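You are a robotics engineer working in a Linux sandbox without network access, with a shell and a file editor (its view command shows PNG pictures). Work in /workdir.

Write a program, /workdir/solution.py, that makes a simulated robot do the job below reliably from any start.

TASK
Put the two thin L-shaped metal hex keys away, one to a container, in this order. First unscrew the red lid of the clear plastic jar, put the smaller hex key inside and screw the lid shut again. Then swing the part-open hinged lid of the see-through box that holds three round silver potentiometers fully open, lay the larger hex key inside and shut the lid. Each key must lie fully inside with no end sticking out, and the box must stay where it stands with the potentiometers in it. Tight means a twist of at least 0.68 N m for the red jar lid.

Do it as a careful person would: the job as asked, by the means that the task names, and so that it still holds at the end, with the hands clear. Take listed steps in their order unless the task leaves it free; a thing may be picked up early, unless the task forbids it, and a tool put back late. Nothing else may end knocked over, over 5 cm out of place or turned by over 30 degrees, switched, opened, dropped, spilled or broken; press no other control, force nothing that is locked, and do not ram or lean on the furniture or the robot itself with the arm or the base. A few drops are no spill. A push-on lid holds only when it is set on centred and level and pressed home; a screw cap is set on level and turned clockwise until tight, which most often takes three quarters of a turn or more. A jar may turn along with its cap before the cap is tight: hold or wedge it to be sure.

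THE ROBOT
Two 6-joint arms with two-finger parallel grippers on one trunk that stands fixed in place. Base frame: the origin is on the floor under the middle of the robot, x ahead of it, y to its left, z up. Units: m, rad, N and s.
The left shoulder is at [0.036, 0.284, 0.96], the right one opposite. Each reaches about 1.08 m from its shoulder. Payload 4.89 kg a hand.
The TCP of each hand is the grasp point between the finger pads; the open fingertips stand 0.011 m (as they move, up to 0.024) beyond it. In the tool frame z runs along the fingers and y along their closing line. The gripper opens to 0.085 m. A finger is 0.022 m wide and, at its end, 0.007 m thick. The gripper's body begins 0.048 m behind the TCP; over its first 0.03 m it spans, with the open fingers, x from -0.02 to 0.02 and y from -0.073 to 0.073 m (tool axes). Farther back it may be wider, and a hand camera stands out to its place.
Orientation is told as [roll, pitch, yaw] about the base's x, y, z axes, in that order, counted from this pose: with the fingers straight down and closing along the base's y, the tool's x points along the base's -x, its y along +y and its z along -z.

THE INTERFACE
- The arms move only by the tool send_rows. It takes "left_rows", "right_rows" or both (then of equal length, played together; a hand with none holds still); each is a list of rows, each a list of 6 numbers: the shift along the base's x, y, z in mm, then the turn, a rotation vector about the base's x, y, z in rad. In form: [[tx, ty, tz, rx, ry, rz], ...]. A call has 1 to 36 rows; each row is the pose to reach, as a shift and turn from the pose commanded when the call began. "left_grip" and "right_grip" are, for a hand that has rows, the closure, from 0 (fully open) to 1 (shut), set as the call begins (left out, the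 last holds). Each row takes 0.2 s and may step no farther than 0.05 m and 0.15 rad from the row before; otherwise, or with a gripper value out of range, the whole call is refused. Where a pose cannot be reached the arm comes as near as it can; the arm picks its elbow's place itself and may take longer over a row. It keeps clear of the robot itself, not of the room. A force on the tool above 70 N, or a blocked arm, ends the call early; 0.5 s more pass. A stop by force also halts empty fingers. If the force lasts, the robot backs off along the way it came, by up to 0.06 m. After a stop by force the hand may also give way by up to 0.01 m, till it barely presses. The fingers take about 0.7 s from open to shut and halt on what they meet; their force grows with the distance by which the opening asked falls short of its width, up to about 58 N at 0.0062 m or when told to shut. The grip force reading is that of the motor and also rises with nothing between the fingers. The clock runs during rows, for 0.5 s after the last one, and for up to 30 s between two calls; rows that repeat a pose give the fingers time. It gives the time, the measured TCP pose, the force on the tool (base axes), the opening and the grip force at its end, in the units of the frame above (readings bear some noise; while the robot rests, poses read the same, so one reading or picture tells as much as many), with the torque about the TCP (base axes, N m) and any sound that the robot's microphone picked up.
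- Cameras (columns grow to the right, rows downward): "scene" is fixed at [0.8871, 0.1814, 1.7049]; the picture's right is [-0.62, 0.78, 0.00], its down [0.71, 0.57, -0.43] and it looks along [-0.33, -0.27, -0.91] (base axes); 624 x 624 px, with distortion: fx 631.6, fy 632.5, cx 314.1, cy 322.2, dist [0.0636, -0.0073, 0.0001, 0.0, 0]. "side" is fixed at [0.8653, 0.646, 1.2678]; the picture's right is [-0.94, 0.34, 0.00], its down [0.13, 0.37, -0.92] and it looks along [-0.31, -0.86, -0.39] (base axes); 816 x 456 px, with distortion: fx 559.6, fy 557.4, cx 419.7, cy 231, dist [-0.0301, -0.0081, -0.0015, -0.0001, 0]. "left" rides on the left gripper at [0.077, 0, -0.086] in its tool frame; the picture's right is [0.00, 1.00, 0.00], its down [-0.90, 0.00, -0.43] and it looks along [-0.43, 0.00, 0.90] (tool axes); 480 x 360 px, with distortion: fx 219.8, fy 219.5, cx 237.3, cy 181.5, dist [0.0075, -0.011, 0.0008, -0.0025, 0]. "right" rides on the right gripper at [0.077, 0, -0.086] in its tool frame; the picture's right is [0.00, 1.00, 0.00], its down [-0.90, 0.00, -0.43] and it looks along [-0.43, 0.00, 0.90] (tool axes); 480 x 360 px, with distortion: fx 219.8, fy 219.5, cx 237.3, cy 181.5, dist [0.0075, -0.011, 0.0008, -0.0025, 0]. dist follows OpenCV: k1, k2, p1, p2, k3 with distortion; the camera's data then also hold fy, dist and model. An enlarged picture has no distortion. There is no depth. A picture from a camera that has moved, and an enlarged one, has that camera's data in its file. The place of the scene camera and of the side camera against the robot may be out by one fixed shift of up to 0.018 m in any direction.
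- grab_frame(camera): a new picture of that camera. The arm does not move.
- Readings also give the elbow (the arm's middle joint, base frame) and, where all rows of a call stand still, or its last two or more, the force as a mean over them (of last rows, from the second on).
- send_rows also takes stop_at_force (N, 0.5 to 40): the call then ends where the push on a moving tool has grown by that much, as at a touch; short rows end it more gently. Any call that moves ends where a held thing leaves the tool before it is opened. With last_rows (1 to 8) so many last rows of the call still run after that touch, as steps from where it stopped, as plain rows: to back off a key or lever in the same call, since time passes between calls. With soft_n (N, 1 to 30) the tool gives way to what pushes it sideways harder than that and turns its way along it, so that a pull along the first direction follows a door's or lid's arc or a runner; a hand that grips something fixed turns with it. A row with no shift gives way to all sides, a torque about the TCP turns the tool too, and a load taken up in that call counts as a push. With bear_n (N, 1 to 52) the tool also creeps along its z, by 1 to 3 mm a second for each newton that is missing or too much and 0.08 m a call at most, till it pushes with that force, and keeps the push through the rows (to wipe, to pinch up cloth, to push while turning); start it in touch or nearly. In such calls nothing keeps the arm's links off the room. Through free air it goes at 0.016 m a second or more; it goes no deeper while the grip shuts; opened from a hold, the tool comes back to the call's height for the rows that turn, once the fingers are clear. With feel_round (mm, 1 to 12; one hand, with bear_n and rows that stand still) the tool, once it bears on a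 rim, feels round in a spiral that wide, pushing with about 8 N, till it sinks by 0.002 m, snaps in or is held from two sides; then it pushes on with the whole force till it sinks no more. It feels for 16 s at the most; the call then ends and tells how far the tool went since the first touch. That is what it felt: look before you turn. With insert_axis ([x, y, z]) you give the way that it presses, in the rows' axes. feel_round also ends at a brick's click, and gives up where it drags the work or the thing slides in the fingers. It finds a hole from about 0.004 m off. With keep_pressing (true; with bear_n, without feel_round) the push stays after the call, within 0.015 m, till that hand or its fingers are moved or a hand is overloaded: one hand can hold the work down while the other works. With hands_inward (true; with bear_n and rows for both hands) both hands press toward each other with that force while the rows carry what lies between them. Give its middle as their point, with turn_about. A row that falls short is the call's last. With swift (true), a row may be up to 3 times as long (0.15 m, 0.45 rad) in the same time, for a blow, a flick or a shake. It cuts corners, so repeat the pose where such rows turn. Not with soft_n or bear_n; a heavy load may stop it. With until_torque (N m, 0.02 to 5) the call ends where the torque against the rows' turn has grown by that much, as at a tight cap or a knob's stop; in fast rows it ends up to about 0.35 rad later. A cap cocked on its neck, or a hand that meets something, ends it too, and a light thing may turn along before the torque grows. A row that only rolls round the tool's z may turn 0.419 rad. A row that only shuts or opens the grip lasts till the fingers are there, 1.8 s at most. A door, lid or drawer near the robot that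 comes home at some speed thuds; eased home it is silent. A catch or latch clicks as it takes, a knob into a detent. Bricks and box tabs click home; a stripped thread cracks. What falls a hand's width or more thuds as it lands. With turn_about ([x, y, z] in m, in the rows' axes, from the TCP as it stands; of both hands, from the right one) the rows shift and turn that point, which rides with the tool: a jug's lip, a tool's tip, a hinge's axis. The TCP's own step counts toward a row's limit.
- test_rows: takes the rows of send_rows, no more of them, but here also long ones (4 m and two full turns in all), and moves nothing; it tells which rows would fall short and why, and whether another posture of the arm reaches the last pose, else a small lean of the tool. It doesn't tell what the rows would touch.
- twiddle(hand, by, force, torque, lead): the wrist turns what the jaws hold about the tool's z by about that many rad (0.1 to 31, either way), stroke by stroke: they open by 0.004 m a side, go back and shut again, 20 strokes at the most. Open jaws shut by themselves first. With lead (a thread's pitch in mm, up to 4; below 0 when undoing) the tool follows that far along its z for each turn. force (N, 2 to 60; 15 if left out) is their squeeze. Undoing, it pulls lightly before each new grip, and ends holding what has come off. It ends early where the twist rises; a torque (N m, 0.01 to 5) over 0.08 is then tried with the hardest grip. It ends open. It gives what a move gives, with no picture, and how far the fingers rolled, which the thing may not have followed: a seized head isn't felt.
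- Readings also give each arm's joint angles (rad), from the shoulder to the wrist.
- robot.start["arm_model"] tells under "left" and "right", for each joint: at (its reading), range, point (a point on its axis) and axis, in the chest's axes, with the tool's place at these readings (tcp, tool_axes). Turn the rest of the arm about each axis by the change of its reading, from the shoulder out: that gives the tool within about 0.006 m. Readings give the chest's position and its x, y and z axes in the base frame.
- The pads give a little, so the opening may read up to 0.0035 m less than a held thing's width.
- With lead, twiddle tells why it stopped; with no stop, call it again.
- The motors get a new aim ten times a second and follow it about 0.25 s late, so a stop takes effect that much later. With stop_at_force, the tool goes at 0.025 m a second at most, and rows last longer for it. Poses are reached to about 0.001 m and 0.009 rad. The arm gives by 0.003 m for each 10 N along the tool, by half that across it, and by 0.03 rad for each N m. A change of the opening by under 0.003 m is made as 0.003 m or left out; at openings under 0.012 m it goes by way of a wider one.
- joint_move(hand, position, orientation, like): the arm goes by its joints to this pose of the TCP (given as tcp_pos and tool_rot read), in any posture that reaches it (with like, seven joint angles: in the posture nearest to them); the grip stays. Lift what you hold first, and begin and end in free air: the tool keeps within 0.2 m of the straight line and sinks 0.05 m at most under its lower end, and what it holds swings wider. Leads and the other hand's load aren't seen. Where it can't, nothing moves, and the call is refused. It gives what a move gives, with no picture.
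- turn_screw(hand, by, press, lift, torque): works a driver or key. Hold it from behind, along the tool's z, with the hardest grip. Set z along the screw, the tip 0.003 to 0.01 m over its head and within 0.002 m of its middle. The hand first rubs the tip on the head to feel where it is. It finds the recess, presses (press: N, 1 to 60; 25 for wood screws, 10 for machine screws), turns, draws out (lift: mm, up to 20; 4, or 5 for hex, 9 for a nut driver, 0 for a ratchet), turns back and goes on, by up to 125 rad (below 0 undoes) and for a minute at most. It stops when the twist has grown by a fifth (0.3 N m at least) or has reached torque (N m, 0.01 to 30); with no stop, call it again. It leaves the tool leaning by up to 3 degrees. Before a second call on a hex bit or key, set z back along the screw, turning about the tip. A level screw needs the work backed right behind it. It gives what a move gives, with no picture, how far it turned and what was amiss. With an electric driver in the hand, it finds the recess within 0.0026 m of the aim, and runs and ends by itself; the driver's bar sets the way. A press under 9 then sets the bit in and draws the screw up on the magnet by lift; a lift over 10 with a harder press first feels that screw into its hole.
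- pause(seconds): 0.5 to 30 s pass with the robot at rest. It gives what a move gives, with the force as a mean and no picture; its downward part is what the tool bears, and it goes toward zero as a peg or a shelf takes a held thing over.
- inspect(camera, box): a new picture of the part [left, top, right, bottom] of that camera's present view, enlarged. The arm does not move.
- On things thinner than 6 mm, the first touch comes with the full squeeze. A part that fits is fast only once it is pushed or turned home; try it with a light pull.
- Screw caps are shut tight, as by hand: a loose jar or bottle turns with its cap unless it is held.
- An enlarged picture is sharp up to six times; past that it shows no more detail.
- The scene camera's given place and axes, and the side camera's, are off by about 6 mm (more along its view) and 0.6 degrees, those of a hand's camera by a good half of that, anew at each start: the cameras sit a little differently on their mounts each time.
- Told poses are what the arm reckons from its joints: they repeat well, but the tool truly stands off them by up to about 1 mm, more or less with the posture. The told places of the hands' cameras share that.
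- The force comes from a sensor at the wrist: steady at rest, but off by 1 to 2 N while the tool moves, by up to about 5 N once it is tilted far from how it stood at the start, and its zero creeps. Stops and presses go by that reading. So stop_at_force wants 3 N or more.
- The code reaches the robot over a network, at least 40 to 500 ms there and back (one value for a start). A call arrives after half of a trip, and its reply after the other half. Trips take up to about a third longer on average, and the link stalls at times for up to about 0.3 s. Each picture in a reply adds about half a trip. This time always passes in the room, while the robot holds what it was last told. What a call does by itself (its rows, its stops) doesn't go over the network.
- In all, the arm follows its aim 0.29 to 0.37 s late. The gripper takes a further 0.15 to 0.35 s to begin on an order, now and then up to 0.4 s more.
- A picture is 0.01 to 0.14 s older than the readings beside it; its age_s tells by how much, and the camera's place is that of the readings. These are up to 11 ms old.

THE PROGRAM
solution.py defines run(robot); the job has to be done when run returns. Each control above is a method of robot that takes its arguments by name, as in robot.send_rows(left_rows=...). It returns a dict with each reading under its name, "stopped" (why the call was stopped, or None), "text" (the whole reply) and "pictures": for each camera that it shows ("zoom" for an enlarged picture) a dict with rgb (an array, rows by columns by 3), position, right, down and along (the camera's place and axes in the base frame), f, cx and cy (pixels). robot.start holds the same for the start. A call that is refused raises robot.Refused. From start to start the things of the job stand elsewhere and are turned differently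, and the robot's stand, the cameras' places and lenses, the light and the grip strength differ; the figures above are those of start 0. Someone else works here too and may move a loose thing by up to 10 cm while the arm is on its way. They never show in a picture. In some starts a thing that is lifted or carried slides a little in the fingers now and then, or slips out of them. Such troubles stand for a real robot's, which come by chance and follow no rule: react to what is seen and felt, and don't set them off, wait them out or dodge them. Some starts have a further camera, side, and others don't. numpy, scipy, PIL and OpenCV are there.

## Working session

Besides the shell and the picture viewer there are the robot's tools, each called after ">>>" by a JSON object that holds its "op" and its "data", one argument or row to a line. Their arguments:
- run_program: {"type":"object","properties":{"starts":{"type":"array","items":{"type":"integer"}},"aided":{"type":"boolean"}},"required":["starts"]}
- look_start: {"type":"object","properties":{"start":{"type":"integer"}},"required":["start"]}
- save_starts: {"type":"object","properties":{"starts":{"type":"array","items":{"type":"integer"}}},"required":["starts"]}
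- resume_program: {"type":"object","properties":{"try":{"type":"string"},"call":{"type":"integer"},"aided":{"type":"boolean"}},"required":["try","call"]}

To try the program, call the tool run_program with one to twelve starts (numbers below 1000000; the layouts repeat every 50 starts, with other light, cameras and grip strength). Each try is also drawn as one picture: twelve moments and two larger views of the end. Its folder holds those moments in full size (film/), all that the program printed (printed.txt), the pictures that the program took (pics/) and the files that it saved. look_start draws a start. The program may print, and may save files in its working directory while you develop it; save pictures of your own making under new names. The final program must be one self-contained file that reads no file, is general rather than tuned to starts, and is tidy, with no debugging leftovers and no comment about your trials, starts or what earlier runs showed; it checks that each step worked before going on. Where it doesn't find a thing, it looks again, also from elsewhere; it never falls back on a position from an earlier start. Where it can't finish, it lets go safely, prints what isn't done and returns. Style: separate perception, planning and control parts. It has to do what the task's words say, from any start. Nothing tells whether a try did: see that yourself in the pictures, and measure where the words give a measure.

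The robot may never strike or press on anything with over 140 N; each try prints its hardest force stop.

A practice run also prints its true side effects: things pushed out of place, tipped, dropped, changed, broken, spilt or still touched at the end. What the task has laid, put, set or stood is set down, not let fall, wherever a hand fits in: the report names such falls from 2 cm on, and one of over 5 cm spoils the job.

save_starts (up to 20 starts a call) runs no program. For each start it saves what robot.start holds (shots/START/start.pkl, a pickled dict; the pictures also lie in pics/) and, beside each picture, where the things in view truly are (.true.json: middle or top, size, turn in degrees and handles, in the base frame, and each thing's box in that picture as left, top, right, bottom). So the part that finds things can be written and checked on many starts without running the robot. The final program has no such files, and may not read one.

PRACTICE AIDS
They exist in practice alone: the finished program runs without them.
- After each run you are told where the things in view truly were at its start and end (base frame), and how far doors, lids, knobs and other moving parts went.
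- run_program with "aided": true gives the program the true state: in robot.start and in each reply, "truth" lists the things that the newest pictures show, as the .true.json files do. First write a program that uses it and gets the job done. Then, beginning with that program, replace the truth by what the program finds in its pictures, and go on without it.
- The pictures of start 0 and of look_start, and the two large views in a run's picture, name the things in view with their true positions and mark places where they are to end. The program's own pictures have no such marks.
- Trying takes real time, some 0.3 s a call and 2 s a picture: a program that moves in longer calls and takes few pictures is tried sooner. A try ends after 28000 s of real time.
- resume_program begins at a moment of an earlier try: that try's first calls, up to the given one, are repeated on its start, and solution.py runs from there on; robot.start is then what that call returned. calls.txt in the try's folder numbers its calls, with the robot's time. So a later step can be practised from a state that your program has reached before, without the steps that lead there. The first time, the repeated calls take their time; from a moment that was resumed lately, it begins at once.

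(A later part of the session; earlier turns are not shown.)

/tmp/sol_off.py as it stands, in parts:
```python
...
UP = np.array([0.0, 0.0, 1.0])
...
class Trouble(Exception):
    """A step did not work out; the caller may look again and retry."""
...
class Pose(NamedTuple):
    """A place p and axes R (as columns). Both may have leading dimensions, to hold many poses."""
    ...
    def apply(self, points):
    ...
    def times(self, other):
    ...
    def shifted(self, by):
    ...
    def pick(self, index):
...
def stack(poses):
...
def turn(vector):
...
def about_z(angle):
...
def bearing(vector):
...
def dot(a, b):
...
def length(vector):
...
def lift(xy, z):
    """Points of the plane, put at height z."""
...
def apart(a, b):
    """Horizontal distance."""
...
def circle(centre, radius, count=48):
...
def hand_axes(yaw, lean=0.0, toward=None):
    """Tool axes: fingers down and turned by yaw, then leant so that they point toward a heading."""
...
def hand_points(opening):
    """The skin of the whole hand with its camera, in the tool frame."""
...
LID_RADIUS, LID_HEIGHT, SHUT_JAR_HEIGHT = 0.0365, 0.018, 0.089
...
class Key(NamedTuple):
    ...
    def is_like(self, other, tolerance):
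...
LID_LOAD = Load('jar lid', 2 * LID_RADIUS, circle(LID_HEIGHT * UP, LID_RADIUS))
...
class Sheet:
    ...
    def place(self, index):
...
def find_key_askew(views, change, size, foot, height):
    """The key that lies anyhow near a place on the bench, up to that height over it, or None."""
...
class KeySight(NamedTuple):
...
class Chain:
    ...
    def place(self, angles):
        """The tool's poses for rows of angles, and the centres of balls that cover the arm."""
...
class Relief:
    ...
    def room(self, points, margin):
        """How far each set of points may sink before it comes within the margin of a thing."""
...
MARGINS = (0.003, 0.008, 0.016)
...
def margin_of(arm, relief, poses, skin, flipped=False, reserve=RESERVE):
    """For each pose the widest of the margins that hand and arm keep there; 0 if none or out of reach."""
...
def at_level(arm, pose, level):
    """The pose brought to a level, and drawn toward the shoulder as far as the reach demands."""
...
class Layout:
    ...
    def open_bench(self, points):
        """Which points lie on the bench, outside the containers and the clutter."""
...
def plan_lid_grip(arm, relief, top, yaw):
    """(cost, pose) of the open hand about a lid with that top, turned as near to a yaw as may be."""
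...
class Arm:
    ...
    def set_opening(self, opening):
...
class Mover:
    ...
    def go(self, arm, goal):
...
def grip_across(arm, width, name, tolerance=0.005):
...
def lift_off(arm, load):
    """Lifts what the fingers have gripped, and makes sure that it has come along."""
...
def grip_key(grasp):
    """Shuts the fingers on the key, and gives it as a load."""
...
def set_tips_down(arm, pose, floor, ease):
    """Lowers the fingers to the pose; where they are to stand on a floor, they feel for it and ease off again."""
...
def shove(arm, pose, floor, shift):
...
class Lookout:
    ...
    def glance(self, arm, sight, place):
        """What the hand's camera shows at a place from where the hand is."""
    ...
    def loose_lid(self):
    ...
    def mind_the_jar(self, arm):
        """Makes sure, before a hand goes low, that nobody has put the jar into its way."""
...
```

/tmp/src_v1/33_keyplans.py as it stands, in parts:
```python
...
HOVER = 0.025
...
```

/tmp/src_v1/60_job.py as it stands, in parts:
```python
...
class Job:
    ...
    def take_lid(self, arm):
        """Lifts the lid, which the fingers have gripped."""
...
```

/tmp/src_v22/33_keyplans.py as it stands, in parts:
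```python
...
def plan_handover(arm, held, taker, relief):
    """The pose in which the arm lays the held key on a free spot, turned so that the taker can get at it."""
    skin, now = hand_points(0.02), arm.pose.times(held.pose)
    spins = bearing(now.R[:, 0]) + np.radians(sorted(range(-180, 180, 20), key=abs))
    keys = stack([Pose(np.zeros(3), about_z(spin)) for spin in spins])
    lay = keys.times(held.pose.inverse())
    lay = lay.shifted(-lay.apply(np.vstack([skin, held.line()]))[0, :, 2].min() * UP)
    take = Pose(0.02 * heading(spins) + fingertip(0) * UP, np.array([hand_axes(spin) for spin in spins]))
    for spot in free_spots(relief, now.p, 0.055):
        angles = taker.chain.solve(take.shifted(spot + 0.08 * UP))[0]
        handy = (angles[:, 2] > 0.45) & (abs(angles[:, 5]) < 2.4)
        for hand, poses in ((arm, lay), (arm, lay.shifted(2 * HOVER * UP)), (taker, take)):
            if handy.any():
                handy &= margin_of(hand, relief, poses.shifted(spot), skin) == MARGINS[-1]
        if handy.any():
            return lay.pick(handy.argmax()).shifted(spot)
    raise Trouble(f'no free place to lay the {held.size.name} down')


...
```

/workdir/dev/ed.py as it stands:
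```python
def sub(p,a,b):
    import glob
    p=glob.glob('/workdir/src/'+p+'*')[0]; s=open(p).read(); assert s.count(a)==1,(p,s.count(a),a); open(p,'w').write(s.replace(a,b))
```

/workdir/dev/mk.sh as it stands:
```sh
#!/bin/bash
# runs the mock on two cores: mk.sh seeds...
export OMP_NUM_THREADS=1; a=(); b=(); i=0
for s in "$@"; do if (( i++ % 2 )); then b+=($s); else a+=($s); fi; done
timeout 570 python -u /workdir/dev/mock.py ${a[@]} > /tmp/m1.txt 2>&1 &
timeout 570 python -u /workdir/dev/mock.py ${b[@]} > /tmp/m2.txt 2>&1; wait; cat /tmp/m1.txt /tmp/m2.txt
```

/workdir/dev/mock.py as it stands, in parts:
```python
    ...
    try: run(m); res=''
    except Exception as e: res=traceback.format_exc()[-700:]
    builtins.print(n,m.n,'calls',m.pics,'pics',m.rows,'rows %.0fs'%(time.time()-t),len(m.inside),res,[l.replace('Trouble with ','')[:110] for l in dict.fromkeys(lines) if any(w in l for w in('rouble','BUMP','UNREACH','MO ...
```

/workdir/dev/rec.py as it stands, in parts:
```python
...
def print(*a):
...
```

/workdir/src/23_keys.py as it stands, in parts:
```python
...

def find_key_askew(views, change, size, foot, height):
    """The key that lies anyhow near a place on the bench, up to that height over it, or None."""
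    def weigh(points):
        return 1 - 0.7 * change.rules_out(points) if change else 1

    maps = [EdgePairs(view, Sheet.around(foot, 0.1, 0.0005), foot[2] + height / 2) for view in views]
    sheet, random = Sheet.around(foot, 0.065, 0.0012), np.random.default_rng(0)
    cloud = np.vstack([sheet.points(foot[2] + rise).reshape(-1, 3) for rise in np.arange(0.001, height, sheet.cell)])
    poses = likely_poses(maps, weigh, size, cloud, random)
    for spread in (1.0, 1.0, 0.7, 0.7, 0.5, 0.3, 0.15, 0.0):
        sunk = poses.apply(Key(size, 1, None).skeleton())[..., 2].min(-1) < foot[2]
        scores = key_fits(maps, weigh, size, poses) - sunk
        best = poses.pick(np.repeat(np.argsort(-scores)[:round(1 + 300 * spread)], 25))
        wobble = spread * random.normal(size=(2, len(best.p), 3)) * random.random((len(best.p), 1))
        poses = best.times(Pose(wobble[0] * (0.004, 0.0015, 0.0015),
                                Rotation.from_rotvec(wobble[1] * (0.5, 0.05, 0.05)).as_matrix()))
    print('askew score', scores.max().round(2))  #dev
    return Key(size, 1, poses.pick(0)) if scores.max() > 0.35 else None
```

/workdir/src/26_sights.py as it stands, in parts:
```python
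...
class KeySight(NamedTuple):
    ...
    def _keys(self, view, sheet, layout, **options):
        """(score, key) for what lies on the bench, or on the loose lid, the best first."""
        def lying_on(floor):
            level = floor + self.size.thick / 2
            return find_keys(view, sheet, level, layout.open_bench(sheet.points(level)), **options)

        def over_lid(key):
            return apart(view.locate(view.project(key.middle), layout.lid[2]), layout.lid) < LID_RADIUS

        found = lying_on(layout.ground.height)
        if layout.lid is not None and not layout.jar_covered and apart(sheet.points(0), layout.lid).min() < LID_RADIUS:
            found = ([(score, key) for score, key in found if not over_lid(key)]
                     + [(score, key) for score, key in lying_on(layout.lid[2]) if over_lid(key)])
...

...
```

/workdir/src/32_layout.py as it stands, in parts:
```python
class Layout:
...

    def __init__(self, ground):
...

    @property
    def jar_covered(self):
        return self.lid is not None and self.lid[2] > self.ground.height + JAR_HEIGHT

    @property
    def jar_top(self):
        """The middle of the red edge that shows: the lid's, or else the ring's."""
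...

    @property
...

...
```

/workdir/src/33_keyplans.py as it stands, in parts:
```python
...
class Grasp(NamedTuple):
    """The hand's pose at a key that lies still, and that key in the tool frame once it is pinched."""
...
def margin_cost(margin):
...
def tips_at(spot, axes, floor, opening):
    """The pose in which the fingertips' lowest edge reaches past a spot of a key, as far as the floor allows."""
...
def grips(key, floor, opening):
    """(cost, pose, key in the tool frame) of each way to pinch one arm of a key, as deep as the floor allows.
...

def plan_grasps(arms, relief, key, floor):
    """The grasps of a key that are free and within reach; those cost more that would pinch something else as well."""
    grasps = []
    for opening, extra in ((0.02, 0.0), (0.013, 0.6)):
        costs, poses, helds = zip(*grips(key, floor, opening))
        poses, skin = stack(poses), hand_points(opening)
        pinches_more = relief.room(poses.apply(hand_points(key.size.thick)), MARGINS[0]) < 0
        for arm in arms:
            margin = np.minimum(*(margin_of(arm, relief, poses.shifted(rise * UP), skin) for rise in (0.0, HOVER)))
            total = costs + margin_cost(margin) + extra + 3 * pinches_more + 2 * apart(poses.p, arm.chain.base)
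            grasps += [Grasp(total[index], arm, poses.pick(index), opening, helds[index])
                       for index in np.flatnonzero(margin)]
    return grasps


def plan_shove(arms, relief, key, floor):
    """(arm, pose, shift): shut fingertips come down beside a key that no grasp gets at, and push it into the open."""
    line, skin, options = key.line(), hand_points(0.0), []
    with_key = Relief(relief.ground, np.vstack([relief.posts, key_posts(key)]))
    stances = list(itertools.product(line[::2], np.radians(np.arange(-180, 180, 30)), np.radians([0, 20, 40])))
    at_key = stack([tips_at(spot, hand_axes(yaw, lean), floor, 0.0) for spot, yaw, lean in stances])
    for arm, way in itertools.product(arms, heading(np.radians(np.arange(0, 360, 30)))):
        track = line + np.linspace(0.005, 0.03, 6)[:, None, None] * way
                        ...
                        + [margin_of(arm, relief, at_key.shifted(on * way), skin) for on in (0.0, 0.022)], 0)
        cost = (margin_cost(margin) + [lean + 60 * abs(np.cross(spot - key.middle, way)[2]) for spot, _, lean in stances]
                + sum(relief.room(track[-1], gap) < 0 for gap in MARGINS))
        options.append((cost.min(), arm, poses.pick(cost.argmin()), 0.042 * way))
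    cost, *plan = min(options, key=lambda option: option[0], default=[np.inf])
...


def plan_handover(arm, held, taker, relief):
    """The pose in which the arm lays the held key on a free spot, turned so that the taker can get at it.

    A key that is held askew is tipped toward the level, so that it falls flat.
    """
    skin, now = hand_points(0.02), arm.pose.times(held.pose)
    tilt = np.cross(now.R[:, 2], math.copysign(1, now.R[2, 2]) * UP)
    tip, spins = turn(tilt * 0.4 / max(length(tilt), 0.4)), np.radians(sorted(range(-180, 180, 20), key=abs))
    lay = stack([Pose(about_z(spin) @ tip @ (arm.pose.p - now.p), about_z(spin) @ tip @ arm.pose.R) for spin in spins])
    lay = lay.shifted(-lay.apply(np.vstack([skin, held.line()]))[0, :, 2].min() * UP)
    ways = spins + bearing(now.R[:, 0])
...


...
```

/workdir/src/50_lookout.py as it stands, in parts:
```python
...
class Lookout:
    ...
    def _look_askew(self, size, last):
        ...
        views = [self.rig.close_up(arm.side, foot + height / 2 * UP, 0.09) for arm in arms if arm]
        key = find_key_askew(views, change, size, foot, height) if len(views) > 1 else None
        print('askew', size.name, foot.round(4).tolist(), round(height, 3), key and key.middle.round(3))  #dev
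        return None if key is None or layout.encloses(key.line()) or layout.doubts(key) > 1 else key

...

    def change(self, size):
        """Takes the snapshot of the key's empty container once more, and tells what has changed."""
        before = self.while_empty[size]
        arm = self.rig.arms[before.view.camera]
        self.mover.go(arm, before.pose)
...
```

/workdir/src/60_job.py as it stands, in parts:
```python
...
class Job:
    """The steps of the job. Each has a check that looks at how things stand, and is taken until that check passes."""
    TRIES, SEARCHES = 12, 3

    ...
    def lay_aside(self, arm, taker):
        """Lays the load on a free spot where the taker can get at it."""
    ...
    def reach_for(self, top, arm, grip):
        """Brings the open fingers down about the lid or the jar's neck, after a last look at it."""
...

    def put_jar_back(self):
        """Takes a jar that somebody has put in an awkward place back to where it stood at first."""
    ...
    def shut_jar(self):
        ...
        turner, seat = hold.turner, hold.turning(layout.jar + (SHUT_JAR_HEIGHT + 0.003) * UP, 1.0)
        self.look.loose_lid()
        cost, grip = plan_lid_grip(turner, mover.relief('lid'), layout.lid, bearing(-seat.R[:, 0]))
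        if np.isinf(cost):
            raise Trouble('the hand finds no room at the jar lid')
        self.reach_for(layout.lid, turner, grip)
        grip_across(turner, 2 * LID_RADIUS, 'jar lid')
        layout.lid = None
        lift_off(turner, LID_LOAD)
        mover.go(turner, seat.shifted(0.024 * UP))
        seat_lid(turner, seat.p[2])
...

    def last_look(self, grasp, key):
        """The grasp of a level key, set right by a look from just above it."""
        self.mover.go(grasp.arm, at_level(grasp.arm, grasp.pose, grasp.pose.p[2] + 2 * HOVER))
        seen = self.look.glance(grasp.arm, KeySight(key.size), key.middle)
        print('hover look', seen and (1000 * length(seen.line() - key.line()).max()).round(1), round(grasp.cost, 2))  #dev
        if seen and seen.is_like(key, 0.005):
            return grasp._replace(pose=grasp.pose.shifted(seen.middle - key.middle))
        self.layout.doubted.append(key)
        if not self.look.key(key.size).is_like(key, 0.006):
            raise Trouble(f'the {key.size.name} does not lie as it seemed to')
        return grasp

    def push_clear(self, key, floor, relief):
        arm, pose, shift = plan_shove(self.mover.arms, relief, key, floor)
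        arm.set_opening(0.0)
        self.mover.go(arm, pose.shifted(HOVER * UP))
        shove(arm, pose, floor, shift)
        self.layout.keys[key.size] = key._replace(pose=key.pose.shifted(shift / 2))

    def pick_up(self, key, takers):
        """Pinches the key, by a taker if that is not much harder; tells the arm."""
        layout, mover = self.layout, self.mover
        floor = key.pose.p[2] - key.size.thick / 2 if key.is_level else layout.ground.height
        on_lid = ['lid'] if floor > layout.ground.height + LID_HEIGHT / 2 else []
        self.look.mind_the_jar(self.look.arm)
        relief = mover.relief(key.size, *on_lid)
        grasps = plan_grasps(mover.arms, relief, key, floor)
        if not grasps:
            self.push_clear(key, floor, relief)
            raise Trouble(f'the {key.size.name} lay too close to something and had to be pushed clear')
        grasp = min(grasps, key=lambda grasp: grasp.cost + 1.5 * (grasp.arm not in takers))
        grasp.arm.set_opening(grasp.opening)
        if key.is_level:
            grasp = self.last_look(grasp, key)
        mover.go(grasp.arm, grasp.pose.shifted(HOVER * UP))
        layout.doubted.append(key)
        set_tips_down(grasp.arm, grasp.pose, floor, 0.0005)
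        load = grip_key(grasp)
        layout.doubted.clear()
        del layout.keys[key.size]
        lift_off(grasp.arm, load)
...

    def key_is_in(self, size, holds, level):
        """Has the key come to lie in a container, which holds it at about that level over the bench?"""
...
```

View /tmp/m.png

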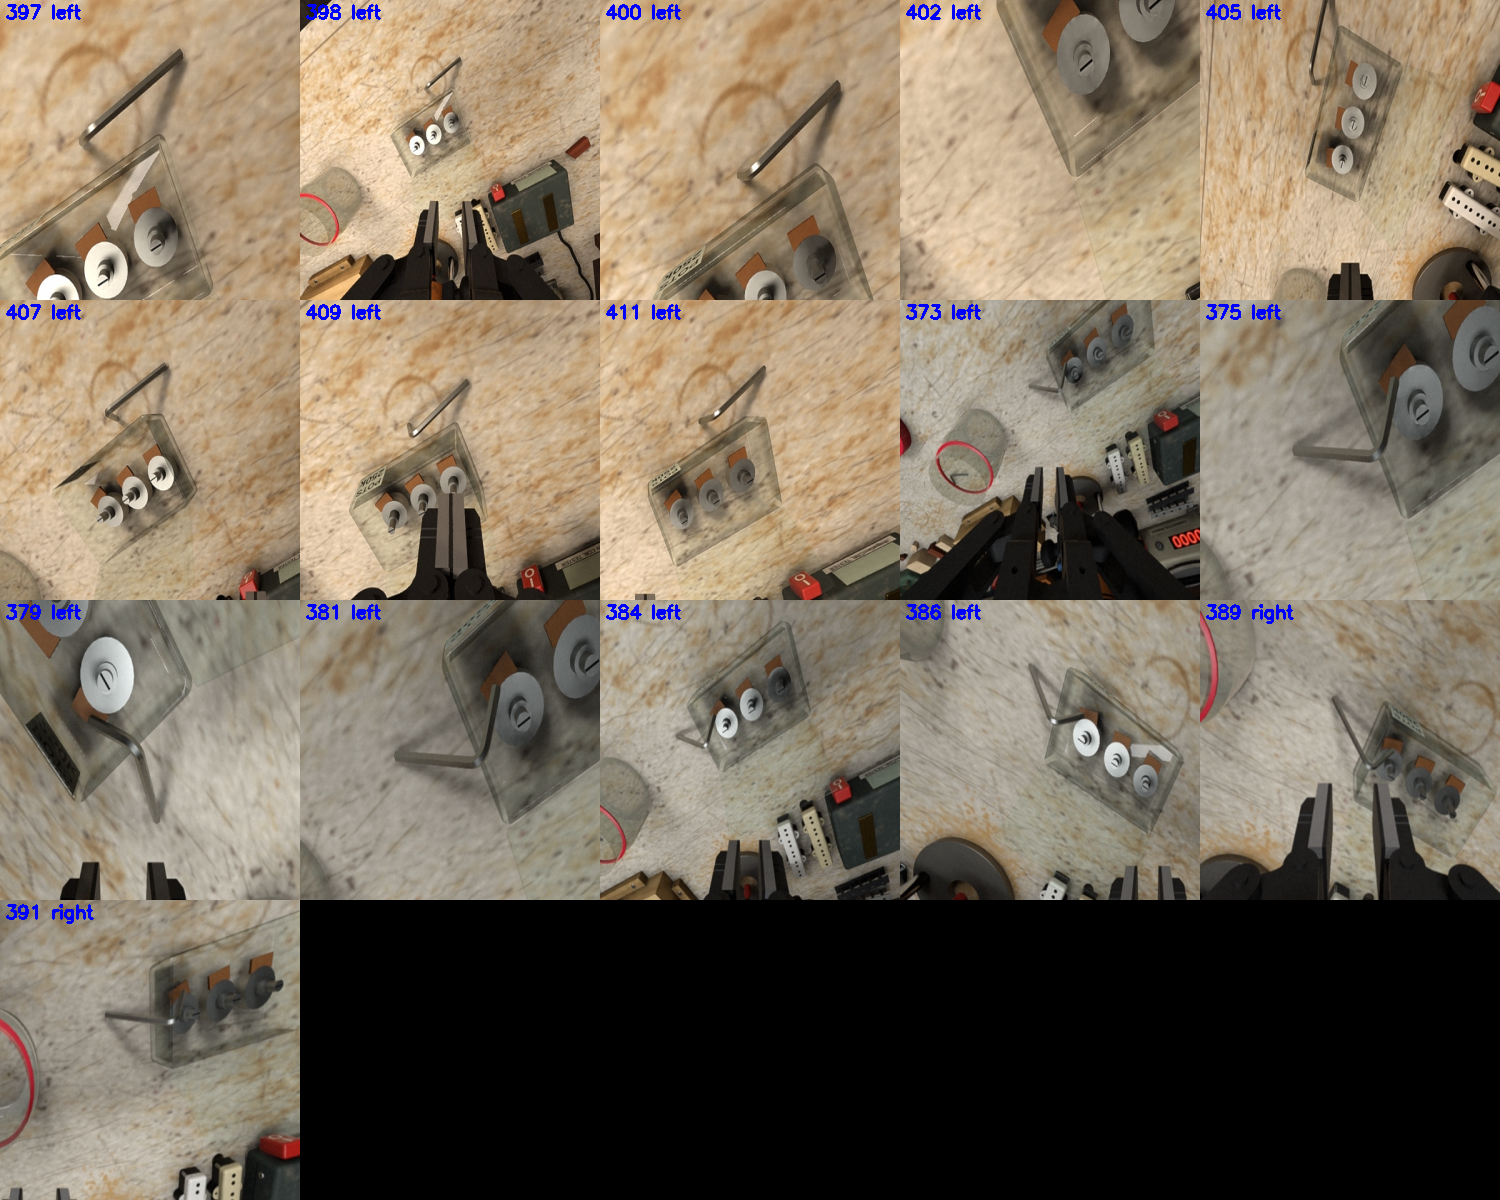

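```bash
cd /workdir && python - <<'E'
exec(open('/workdir/dev/ed.py').read())
s=open('src/60_job.py').read()
a=s.index('    def last_look'); b=s.index('    def key_is_in')
s=s[:a]+'''    def last_look(self, grasp, key):
        """The grasp of a level key, set right by a look from just above it."""
        grasp.arm.set_opening(grasp.opening)
        self.mover.go(grasp.arm, at_level(grasp.arm, grasp.pose, grasp.pose.p[2] + 2 * HOVER))
        seen = self.look.glance(grasp.arm, KeySight(key.size), key.middle)
        print('hover look', seen and (1000 * length(seen.line() - key.line()).max()).round(1), round(grasp.cost, 2))  #dev
        if seen and seen.is_like(key, 0.006):
            return grasp._replace(pose=grasp.pose.shifted(seen.middle - key.middle))
        self.layout.doubted.append(key)
        if not self.look.key(key.size).is_like(key, 0.006):
            raise Trouble(f'the {key.size.name} does not lie as it seemed to')
        return grasp

    def hover(self, arm, pose, opening):
        if abs(arm.opening - opening) > 0.002:
            arm.set_opening(opening)
        self.mover.go(arm, pose.shifted(HOVER * UP))

    def pinch(self, grasp, key, floor):
        if key.is_level:
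            grasp = self.last_look(grasp, key)
        self.hover(grasp.arm, grasp.pose, grasp.opening)
        self.layout.doubted.append(key)
        set_tips_down(grasp.arm, grasp.pose, floor, 0.0005)
        load = grip_key(grasp)
        self.layout.doubted.clear()
        del self.layout.keys[key.size]
        lift_off(grasp.arm, load)

    def push_clear(self, key, floor, relief):
        self.layout.doubted.append(key)
        arm, pose, shift = plan_shove(self.mover.arms, relief, key, floor)
        self.hover(arm, pose, 0.0)
        shove(arm, pose, floor, shift)
        self.layout.keys[key.size] = key._replace(pose=key.pose.shifted(shift / 3))

    def pick_up(self, key, takers):
        """Pinches the key, by a taker if that is not much harder, and tells the arm.

        If the key cannot be taken as it lies, the lid is taken away from it or it gets a push, and None is told.
        """
        layout, line = self.layout, key.line()
        near_lid = layout.lid_is_loose and apart(line, layout.lid).min() < LID_RADIUS + 0.02
        on_lid = near_lid and line[:, 2].min() > layout.lid[2] - 0.005
        floor = layout.lid[2] if on_lid else layout.ground.height
        relief = self.mover.relief(key.size, *['lid'] * on_lid)
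        in_the_open = relief.room(lift(line, floor), MARGINS[-1]) > 0
        on_edge = not on_lid and (near_lid or in_the_open) and np.ptp(line[:, 2]) > 0.012
        grasps = [] if on_edge else plan_grasps(self.mover.arms, relief, key, floor)
        self.look.mind_the_jar(self.look.arm)
        if grasps:
            grasp = min(grasps, key=lambda grasp: grasp.cost + 1.5 * (grasp.arm not in takers))
            self.pinch(grasp, key, floor)
            return grasp.arm
        print('clearing', near_lid, on_lid, in_the_open, on_edge)  #dev
        if near_lid and not on_lid:
            arm = self.takers(layout.lid)[0]
            self.take_lid(arm, 0.0)
            self.lay_aside(arm, arm)
        else:
            self.push_clear(key, floor, relief)
        return None

    def fetch_key(self, size, container):
        """Gets the key, level, into a hand that reaches the container, which has just been looked into; tells the arm."""
        takers, snapshot = self.takers(container), self.look.latest
        for _ in range(5):
            key = self.look.key(size)
            if key.is_level and snapshot:
                self.look.note_empty(size, container, snapshot)
            arm, snapshot = self.pick_up(key, takers), None
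            if key.is_level and arm in takers:
                return arm
            if arm:
                self.lay_aside(arm, takers[0])
        raise Trouble(f'the {size.name} does not come to lie within reach')

'''+s[b:]
open('src/60_job.py','w').write(s)
sub('60','''        self.look.loose_lid()
        cost, grip = plan_lid_grip(turner, mover.relief('lid'), layout.lid, bearing(-seat.R[:, 0]))
        if np.isinf(cost):
            raise Trouble('the hand finds no room at the jar lid')
        self.reach_for(layout.lid, turner, grip)
        grip_across(turner, 2 * LID_RADIUS, 'jar lid')
        layout.lid = None
        lift_off(turner, LID_LOAD)
''','''        self.take_lid(turner, bearing(-seat.R[:, 0]))
''')
sub('60','''    def put_jar_back(self):''','''    def take_lid(self, arm, yaw):
        """Picks the loose lid up from the bench, with the hand turned to about that yaw."""
        self.look.loose_lid()
        cost, grip = plan_lid_grip(arm, self.mover.relief('lid'), self.layout.lid, yaw)
        if np.isinf(cost):
            raise Trouble('the hand finds no room at the jar lid')
        self.reach_for(self.layout.lid, arm, grip)
        grip_across(arm, 2 * LID_RADIUS, 'jar lid')
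        self.layout.lid = None
        lift_off(arm, LID_LOAD)

    def put_jar_back(self):''')
sub('60','TRIES, SEARCHES = 12, 3','TRIES, SEARCHES = 15, 3')
sub('32','''    @property
    def jar_top(self):''','''    @property
    def lid_is_loose(self):
        return self.lid is not None and not self.jar_covered

    @property
    def jar_top(self):''')
sub('26','layout.lid is not None and not layout.jar_covered and apart','layout.lid_is_loose and apart')
sub('50','''    def change(self, size):
        """Takes the snapshot of the key's empty container once more, and tells what has changed."""
        before = self.while_empty[size]
''','''    def note_empty(self, size, container, snapshot):
        """Keeps the first snapshot of the key's empty container, for as long as that stands in the same place."""
        if size not in self.while_empty or apart(self.while_empty[size][0], container) > 0.0025:
            self.while_empty[size] = container, snapshot

    def change(self, size):
        """Takes the snapshot of the key's empty container once more, and tells what has changed."""
        _, before = self.while_empty[size]
''')
sub('50','''        key = find_key_askew(views, change, size, foot, height) if len(views) > 1 else None
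''','''        in_the_open = layout.open_bench(circle(foot, 0.04)).all()
        key = find_key_askew(views, change, size, foot, height, 0.27 if in_the_open else 0.35) if len(views) > 1 else None
''')
sub('23','def find_key_askew(views, change, size, foot, height):','def find_key_askew(views, change, size, foot, height, least):')
sub('23','scores.max() > 0.35 else','scores.max() > least else')
sub('33','''    """The pose in which the arm lays the held key on a free spot, turned so that the taker can get at it.

    A key that is held askew is tipped toward the level, so that it falls flat.
    """
    skin, now = hand_points(0.02), arm.pose.times(held.pose)
    tilt = np.cross(now.R[:, 2], math.copysign(1, now.R[2, 2]) * UP)
    tip, spins = turn(tilt * 0.4 / max(length(tilt), 0.4)), np.radians(sorted(range(-180, 180, 20), key=abs))
    lay = stack([Pose(about_z(spin) @ tip @ (arm.pose.p - now.p), about_z(spin) @ tip @ arm.pose.R) for spin in spins])
''','''    """The pose in which the arm lays the held key on a free spot, turned so that the taker can get at it."""
    skin, now = hand_points(0.02), arm.pose.times(held.pose)
    spins = np.radians(sorted(range(-180, 180, 20), key=abs))
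    lay = stack([Pose(about_z(spin) @ (arm.pose.p - now.p), about_z(spin) @ arm.pose.R) for spin in spins])
''')
sub('33','''    """(arm, pose, shift): shut fingertips come down beside a key that no grasp gets at, and push it into the open."""''','''    """(arm, pose, shift): shut fingertips come down beside a key and push it into the open, or else push it over."""''')
sub('33','''    stances = list(itertools.product(line[::2], np.radians(np.arange(-180, 180, 30)), np.radians([0, 20, 40])))
    at_key = stack([tips_at(spot, hand_axes(yaw, lean), floor, 0.0) for spot, yaw, lean in stances])
''','''    stances = list(itertools.product(line[::-2], np.radians(np.arange(-180, 180, 30)), np.radians([0, 20, 40])))
    at_key = stack([tips_at(spot, hand_axes(yaw, lean), floor, 0.0) for spot, yaw, lean in stances])
    spots, _, leans = map(np.array, zip(*stances))
''')
sub('33','''        cost = (margin_cost(margin) + [lean + 60 * abs(np.cross(spot - key.middle, way)[2]) for spot, _, lean in stances]
                + sum(relief.room(track[-1], gap) < 0 for gap in MARGINS))
''','''        aim = (60 * abs(np.cross(spots - key.middle, way)[:, 2]) if key.is_level else
               200 * (line[:, 2].max() - spots[:, 2]) - 4 * abs(dot(way, key.pose.R[:, 2])))
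        cost = margin_cost(margin) + leans + aim + sum(relief.room(track[-1], gap) < 0 for gap in MARGINS)
''')
s=open('src/33_keyplans.py').read()
a=s.index('def plan_grasps'); b=s.index('def plan_shove')
s=s[:a]+'''def plan_grasps(arms, relief, key, floor):
    """The grasps of a key that are free and within reach.

    Those cost more that would pinch something else as well or swing the key against it, and so do those in which
    the fingertips come to stand on what the key leans on.
    """
    grasps = []
    for opening, shallow, extra in [(0.02, 0.0, 0.0), (0.013, 0.0, 0.6)] + [(0.016, 0.008, 1.5)] * (not key.is_level):
        costs, poses, helds = zip(*grips(key, floor, opening))
        lines = np.array([pose.apply(held.line()) for pose, held in zip(poses, helds)])
        swing = length(lines - key.line()).max(-1) * (relief.room(lines, MARGINS[0]) < 0)
        poses, skin = stack(poses), hand_points(opening)
        pinches_more = relief.room(poses.shifted(shallow * UP).apply(hand_points(key.size.thick)), MARGINS[0]) < 0
        for arm in arms:
            margin = np.minimum(*(margin_of(arm, relief, poses.shifted(rise * UP), skin) for rise in (shallow, HOVER)))
            total = costs + margin_cost(margin) + extra + 3 * pinches_more + 2 * apart(poses.p, arm.chain.base)
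            grasps += [Grasp(total[index] + 400 * swing[index], arm, poses.pick(index), opening, helds[index])
                       for index in np.flatnonzero((margin > 0) & (swing < 0.01))]
    return grasps


'''+s[b:]
open('src/33_keyplans.py','w').write(s)
E
OMP_NUM_THREADS=1 python /tmp/e3.py; SLIP=0.3 dev/mk.sh 1 5 8 10 15 22 27 39 46 48 3 7| cut -c1-420
```

```text
box 13 left [0.    0.042 0.   ] 0 361 1.9
box 19 no hand gets at the large hex key
box 
lid 3 right [0.    0.042 0.   ] 20 569 1.5
lid 14 right [-0.021  0.036  0.   ] 0 607 1.4
lid 16 right [0.042 0.    0.   ] 0 161 1.6
lid 27 right [-0.021  0.036  0.   ] 20 807 1.5
lid 36 right [-0.021  0.036  0.   ] 0 835 1.6
lid 37 right [ 0.021 -0.036  0.   ] 0 344 1.6
lid 38 right [-0.036  0.021  0.   ] 0 572 1.7
lid 39 right [0.    0.042 0.   ] 0 662 1.7
lid 
jar 5 right [ 0.021 -0.036  0.   ] 0 2 1.6
jar 8 right [-0.042  0.     0.   ] 40 0 1.5
jar 12 right [ 0.036 -0.021  0.   ] 0 92 1.4
jar 25 right [0.042 0.    0.   ] 0 121 1.3
jar 31 left [ 0.021 -0.036  0.   ] 40 0 1.4
jar 34 left [0.    0.042 0.   ] 0 342 1.4
jar 
1 64 calls 17 pics 614 rows 2s 0 ~~~~~~~~~~~^^
  File "/tmp/sol_off.py", line 2427, in run
    while steps and self.achieve(*steps[0]):
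                    ~~~~~~~~~~~~^^^^^^^^^^^
  File "/tmp/sol_off.py", line 2410, in achieve
    act()
    ~~~^^
  File "/tmp/sol_off.py", line 2310, in stow_small_key
    arm = self.fetch_key(SMALL_KEY, layout.jar)
  File "/tmp/sol_off.py", line 2283, in fetch_key
    arm, snapshot = self.pick_up(key, takers), None
                    ~~~~~~~~~~~~^^^^^^^^^^^^^
  File "/tmp/sol_off.py", line 2258, in pick_up
    relief = self.mover.relief(key.size, *['lid'] * on_lid)
                                          ~~~~~~~~^~~~~~~~
TypeError: can't multiply sequence by non-int of type 'numpy.bool'
  
8 70 calls 17 pics 697 rows 2s 0 ~~~~~~~~~~~^^
  File "/tmp/sol_off.py", line 2427, in run
    while steps and self.achieve(*steps[0]):
                    ~~~~~~~~~~~~^^^^^^^^^^^
  File "/tmp/sol_off.py", line 2410, in achieve
    act()
    ~~~^^
  File "/tmp/sol_off.py", line 2310, in stow_small_key
    arm = self.fetch_key(SMALL_KEY, layout.jar)
  File "/tmp/sol_off.py", line 2283, in fetch_key
    arm, snapshot = self.pick_up(key, takers), None
                    ~~~~~~~~~~~~^^^^^^^^^^^^^
  File "/tmp/sol_off.py", line 2258, in pick_up
    relief = self.mover.relief(key.size, *['lid'] * on_lid)
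                                          ~~~~~~~~^~~~~~~~
TypeError: can't multiply sequence by non-int of type 'numpy.bool'
  
15 69 calls 17 pics 738 rows 2s 0 ~~~~~~~~~~~^^
  File "/tmp/sol_off.py", line 2427, in run
    while steps and self.achieve(*steps[0]):
                    ~~~~~~~~~~~~^^^^^^^^^^^
  File "/tmp/sol_off.py", line 2410, in achieve
    act()
    ~~~^^
  File "/tmp/sol_off.py", line 2310, in stow_small_key
    arm = self.fetch_key(SMALL_KEY, layout.jar)
  File "/tmp/sol_off.py", line 2283, in fetch_key
    arm, snapshot = self.pick_up(key, takers), None
                    ~~~~~~~~~~~~^^^^^^^^^^^^^
  File "/tmp/sol_off.py", line 2258, in pick_up
    relief = self.mover.relief(key.size, *['lid'] * on_lid)
                                          ~~~~~~~~^~~~~~~~
TypeError: can't multiply sequence by non-int of type 'numpy.bool'
  
27 67 calls 17 pics 693 rows 2s 0 ~~~~~~~~~~~^^
  File "/tmp/sol_off.py", line 2427, in run
    while steps and self.achieve(*steps[0]):
                    ~~~~~~~~~~~~^^^^^^^^^^^
  File "/tmp/sol_off.py", line 2410, in achieve
    act()
    ~~~^^
  File "/tmp/sol_off.py", line 2310, in stow_small_key
    arm = self.fetch_key(SMALL_KEY, layout.jar)
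  File "/tmp/sol_off.py", line 2283, in fetch_key
    arm, snapshot = self.pick_up(key, takers), None
                    ~~~~~~~~~~~~^^^^^^^^^^^^^
  File "/tmp/sol_off.py", line 2258, in pick_up
    relief = self.mover.relief(key.size, *['lid'] * on_lid)
                                          ~~~~~~~~^~~~~~~~
TypeError: can't multiply sequence by non-int of type 'numpy.bool'
  
46 68 calls 17 pics 687 rows 2s 0 ~~~~~~~~~~~^^
  File "/tmp/sol_off.py", line 2427, in run
    while steps and self.achieve(*steps[0]):
                    ~~~~~~~~~~~~^^^^^^^^^^^
  File "/tmp/sol_off.py", line 2410, in achieve
    act()
    ~~~^^
  File "/tmp/sol_off.py", line 2310, in stow_small_key
    arm = self.fetch_key(SMALL_KEY, layout.jar)
  File "/tmp/sol_off.py", line 2283, in fetch_key
    arm, snapshot = self.pick_up(key, takers), None
                    ~~~~~~~~~~~~^^^^^^^^^^^^^
  File "/tmp/sol_off.py", line 2258, in pick_up
    relief = self.mover.relief(key.size, *['lid'] * on_lid)
                                          ~~~~~~~~^~~~~~~~
TypeError: can't multiply sequence by non-int of type 'numpy.bool'
  
3 65 calls 17 pics 614 rows 2s 0 ~~~~~~~~~~~^^
  File "/tmp/sol_off.py", line 2427, in run
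    while steps and self.achieve(*steps[0]):
                    ~~~~~~~~~~~~^^^^^^^^^^^
  File "/tmp/sol_off.py", line 2410, in achieve
    act()
    ~~~^^
  File "/tmp/sol_off.py", line 2310, in stow_small_key
    arm = self.fetch_key(SMALL_KEY, layout.jar)
  File "/tmp/sol_off.py", line 2283, in fetch_key
    arm, snapshot = self.pick_up(key, takers), None
                    ~~~~~~~~~~~~^^^^^^^^^^^^^
  File "/tmp/sol_off.py", line 2258, in pick_up
    relief = self.mover.relief(key.size, *['lid'] * on_lid)
                                          ~~~~~~~~^~~~~~~~
TypeError: can't multiply sequence by non-int of type 'numpy.bool'
  
5 71 calls 17 pics 808 rows 2s 0 ~~~~~~~~~~~^^
  File "/tmp/sol_off.py", line 2427, in run
    while steps and self.achieve(*steps[0]):
                    ~~~~~~~~~~~~^^^^^^^^^^^
  File "/tmp/sol_off.py", line 2410, in achieve
    act()
    ~~~^^
  File "/tmp/sol_off.py", line 2310, in stow_small_key
    arm = self.fetch_key(SMALL_KEY, layout.jar)
  File "/tmp/sol_off.py", line 2283, in fetch_key
    arm, snapshot = self.pick_up(key, takers), None
                    ~~~~~~~~~~~~^^^^^^^^^^^^^
  File "/tmp/sol_off.py", line 2258, in pick_up
    relief = self.mover.relief(key.size, *['lid'] * on_lid)
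                                          ~~~~~~~~^~~~~~~~
TypeError: can't multiply sequence by non-int of type 'numpy.bool'
  
10 68 calls 17 pics 703 rows 2s 0 ~~~~~~~~~~~^^
  File "/tmp/sol_off.py", line 2427, in run
    while steps and self.achieve(*steps[0]):
                    ~~~~~~~~~~~~^^^^^^^^^^^
  File "/tmp/sol_off.py", line 2410, in achieve
    act()
    ~~~^^
  File "/tmp/sol_off.py", line 2310, in stow_small_key
    arm = self.fetch_key(SMALL_KEY, layout.jar)
  File "/tmp/sol_off.py", line 2283, in fetch_key
    arm, snapshot = self.pick_up(key, takers), None
                    ~~~~~~~~~~~~^^^^^^^^^^^^^
  File "/tmp/sol_off.py", line 2258, in pick_up
    relief = self.mover.relief(key.size, *['lid'] * on_lid)
                                          ~~~~~~~~^~~~~~~~
TypeError: can't multiply sequence by non-int of type 'numpy.bool'
  
22 70 calls 17 pics 737 rows 2s 0 ~~~~~~~~~~~^^
  File "/tmp/sol_off.py", line 2427, in run
    while steps and self.achieve(*steps[0]):
                    ~~~~~~~~~~~~^^^^^^^^^^^
  File "/tmp/sol_off.py", line 2410, in achieve
    act()
    ~~~^^
  File "/tmp/sol_off.py", line 2310, in stow_small_key
    arm = self.fetch_key(SMALL_KEY, layout.jar)
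  File "/tmp/sol_off.py", line 2283, in fetch_key
    arm, snapshot = self.pick_up(key, takers), None
                    ~~~~~~~~~~~~^^^^^^^^^^^^^
  File "/tmp/sol_off.py", line 2258, in pick_up
    relief = self.mover.relief(key.size, *['lid'] * on_lid)
                                          ~~~~~~~~^~~~~~~~
TypeError: can't multiply sequence by non-int of type 'numpy.bool'
  
39 68 calls 17 pics 724 rows 2s 0 ~~~~~~~~~~~^^
  File "/tmp/sol_off.py", line 2427, in run
    while steps and self.achieve(*steps[0]):
                    ~~~~~~~~~~~~^^^^^^^^^^^
  File "/tmp/sol_off.py", line 2410, in achieve
    act()
    ~~~^^
  File "/tmp/sol_off.py", line 2310, in stow_small_key
    arm = self.fetch_key(SMALL_KEY, layout.jar)
  File "/tmp/sol_off.py", line 2283, in fetch_key
    arm, snapshot = self.pick_up(key, takers), None
                    ~~~~~~~~~~~~^^^^^^^^^^^^^
  File "/tmp/sol_off.py", line 2258, in pick_up
    relief = self.mover.relief(key.size, *['lid'] * on_lid)
                                          ~~~~~~~~^~~~~~~~
TypeError: can't multiply sequence by non-int of type 'numpy.bool'
  
48 69 calls 17 pics 694 rows 2s 0 ~~~~~~~~~~~^^
  File "/tmp/sol_off.py", line 2427, in run
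    while steps and self.achieve(*steps[0]):
                    ~~~~~~~~~~~~^^^^^^^^^^^
  File "/tmp/sol_off.py", line 2410, in achieve
    act()
    ~~~^^
  File "/tmp/sol_off.py", line 2310, in stow_small_key
    arm = self.fetch_key(SMALL_KEY, layout.jar)
  File "/tmp/sol_off.py", line 2283, in fetch_key
    arm, snapshot = self.pick_up(key, takers), None
                    ~~~~~~~~~~~~^^^^^^^^^^^^^
  File "/tmp/sol_off.py", line 2258, in pick_up
    relief = self.mover.relief(key.size, *['lid'] * on_lid)
                                          ~~~~~~~~^~~~~~~~
TypeError: can't multiply sequence by non-int of type 'numpy.bool'
  
7 65 calls 17 pics 617 rows 2s 0 ~~~~~~~~~~~^^
  File "/tmp/sol_off.py", line 2427, in run
    while steps and self.achieve(*steps[0]):
                    ~~~~~~~~~~~~^^^^^^^^^^^
  File "/tmp/sol_off.py", line 2410, in achieve
    act()
    ~~~^^
  File "/tmp/sol_off.py", line 2310, in stow_small_key
    arm = self.fetch_key(SMALL_KEY, layout.jar)
  File "/tmp/sol_off.py", line 2283, in fetch_key
    arm, snapshot = self.pick_up(key, takers), None
                    ~~~~~~~~~~~~^^^^^^^^^^^^^
  File "/tmp/sol_off.py", line 2258, in pick_up
    relief = self.mover.relief(key.size, *['lid'] * on_lid)
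                                          ~~~~~~~~^~~~~~~~
TypeError: can't multiply sequence by non-int of type 'numpy.bool'
  
```

```bash
cd /workdir && python - <<'E'
exec(open('/workdir/dev/ed.py').read())
sub('60',"self.mover.relief(key.size, *['lid'] * on_lid)","self.mover.relief(key.size, 'lid') if on_lid else self.mover.relief(key.size)")
E
sed -i "s/res=traceback.format_exc()\[-700:\]/res=' '.join(traceback.format_exc().split())[-200:]/" dev/mock.py; SLIP=0.3 dev/mk.sh 1 5 8 10 15 22 27 39 46 48 3 7| cut -c1-420; python dev/build.py rec droptest
```

```text
1 166 calls 38 pics 1461 rows 8s 2   
8 210 calls 48 pics 1861 rows 11s 2   
15 194 calls 47 pics 1827 rows 9s 2   
27 184 calls 41 pics 1702 rows 9s 2   
46 191 calls 47 pics 1688 rows 10s 2   
3 181 calls 44 pics 1598 rows 10s 2   
5 245 calls 64 pics 2297 rows 15s 2   
10 185 calls 44 pics 1658 rows 9s 2  ['UNREACH 102 [ 0.911 -0.246  0.942]', 'UNREACH 102 [ 0.911 -0.241  0.953]', 'UNREACH 102 [ 0.911 -0.236  0.964]', 'UNREACH 102 [ 0.911 -0.23   0.975]', 'UNREACH 102 [ 0.909 -0.225  0.984]'] 
22 205 calls 48 pics 1845 rows 11s 2   
39 187 calls 47 pics 1710 rows 10s 2   
48 168 calls 38 pics 1514 rows 8s 2   
7 162 calls 38 pics 1362 rows 8s 2   
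2528 lines
```

```bash
cd /workdir && python dev/build.py rec
```

```text
2488 lines
```

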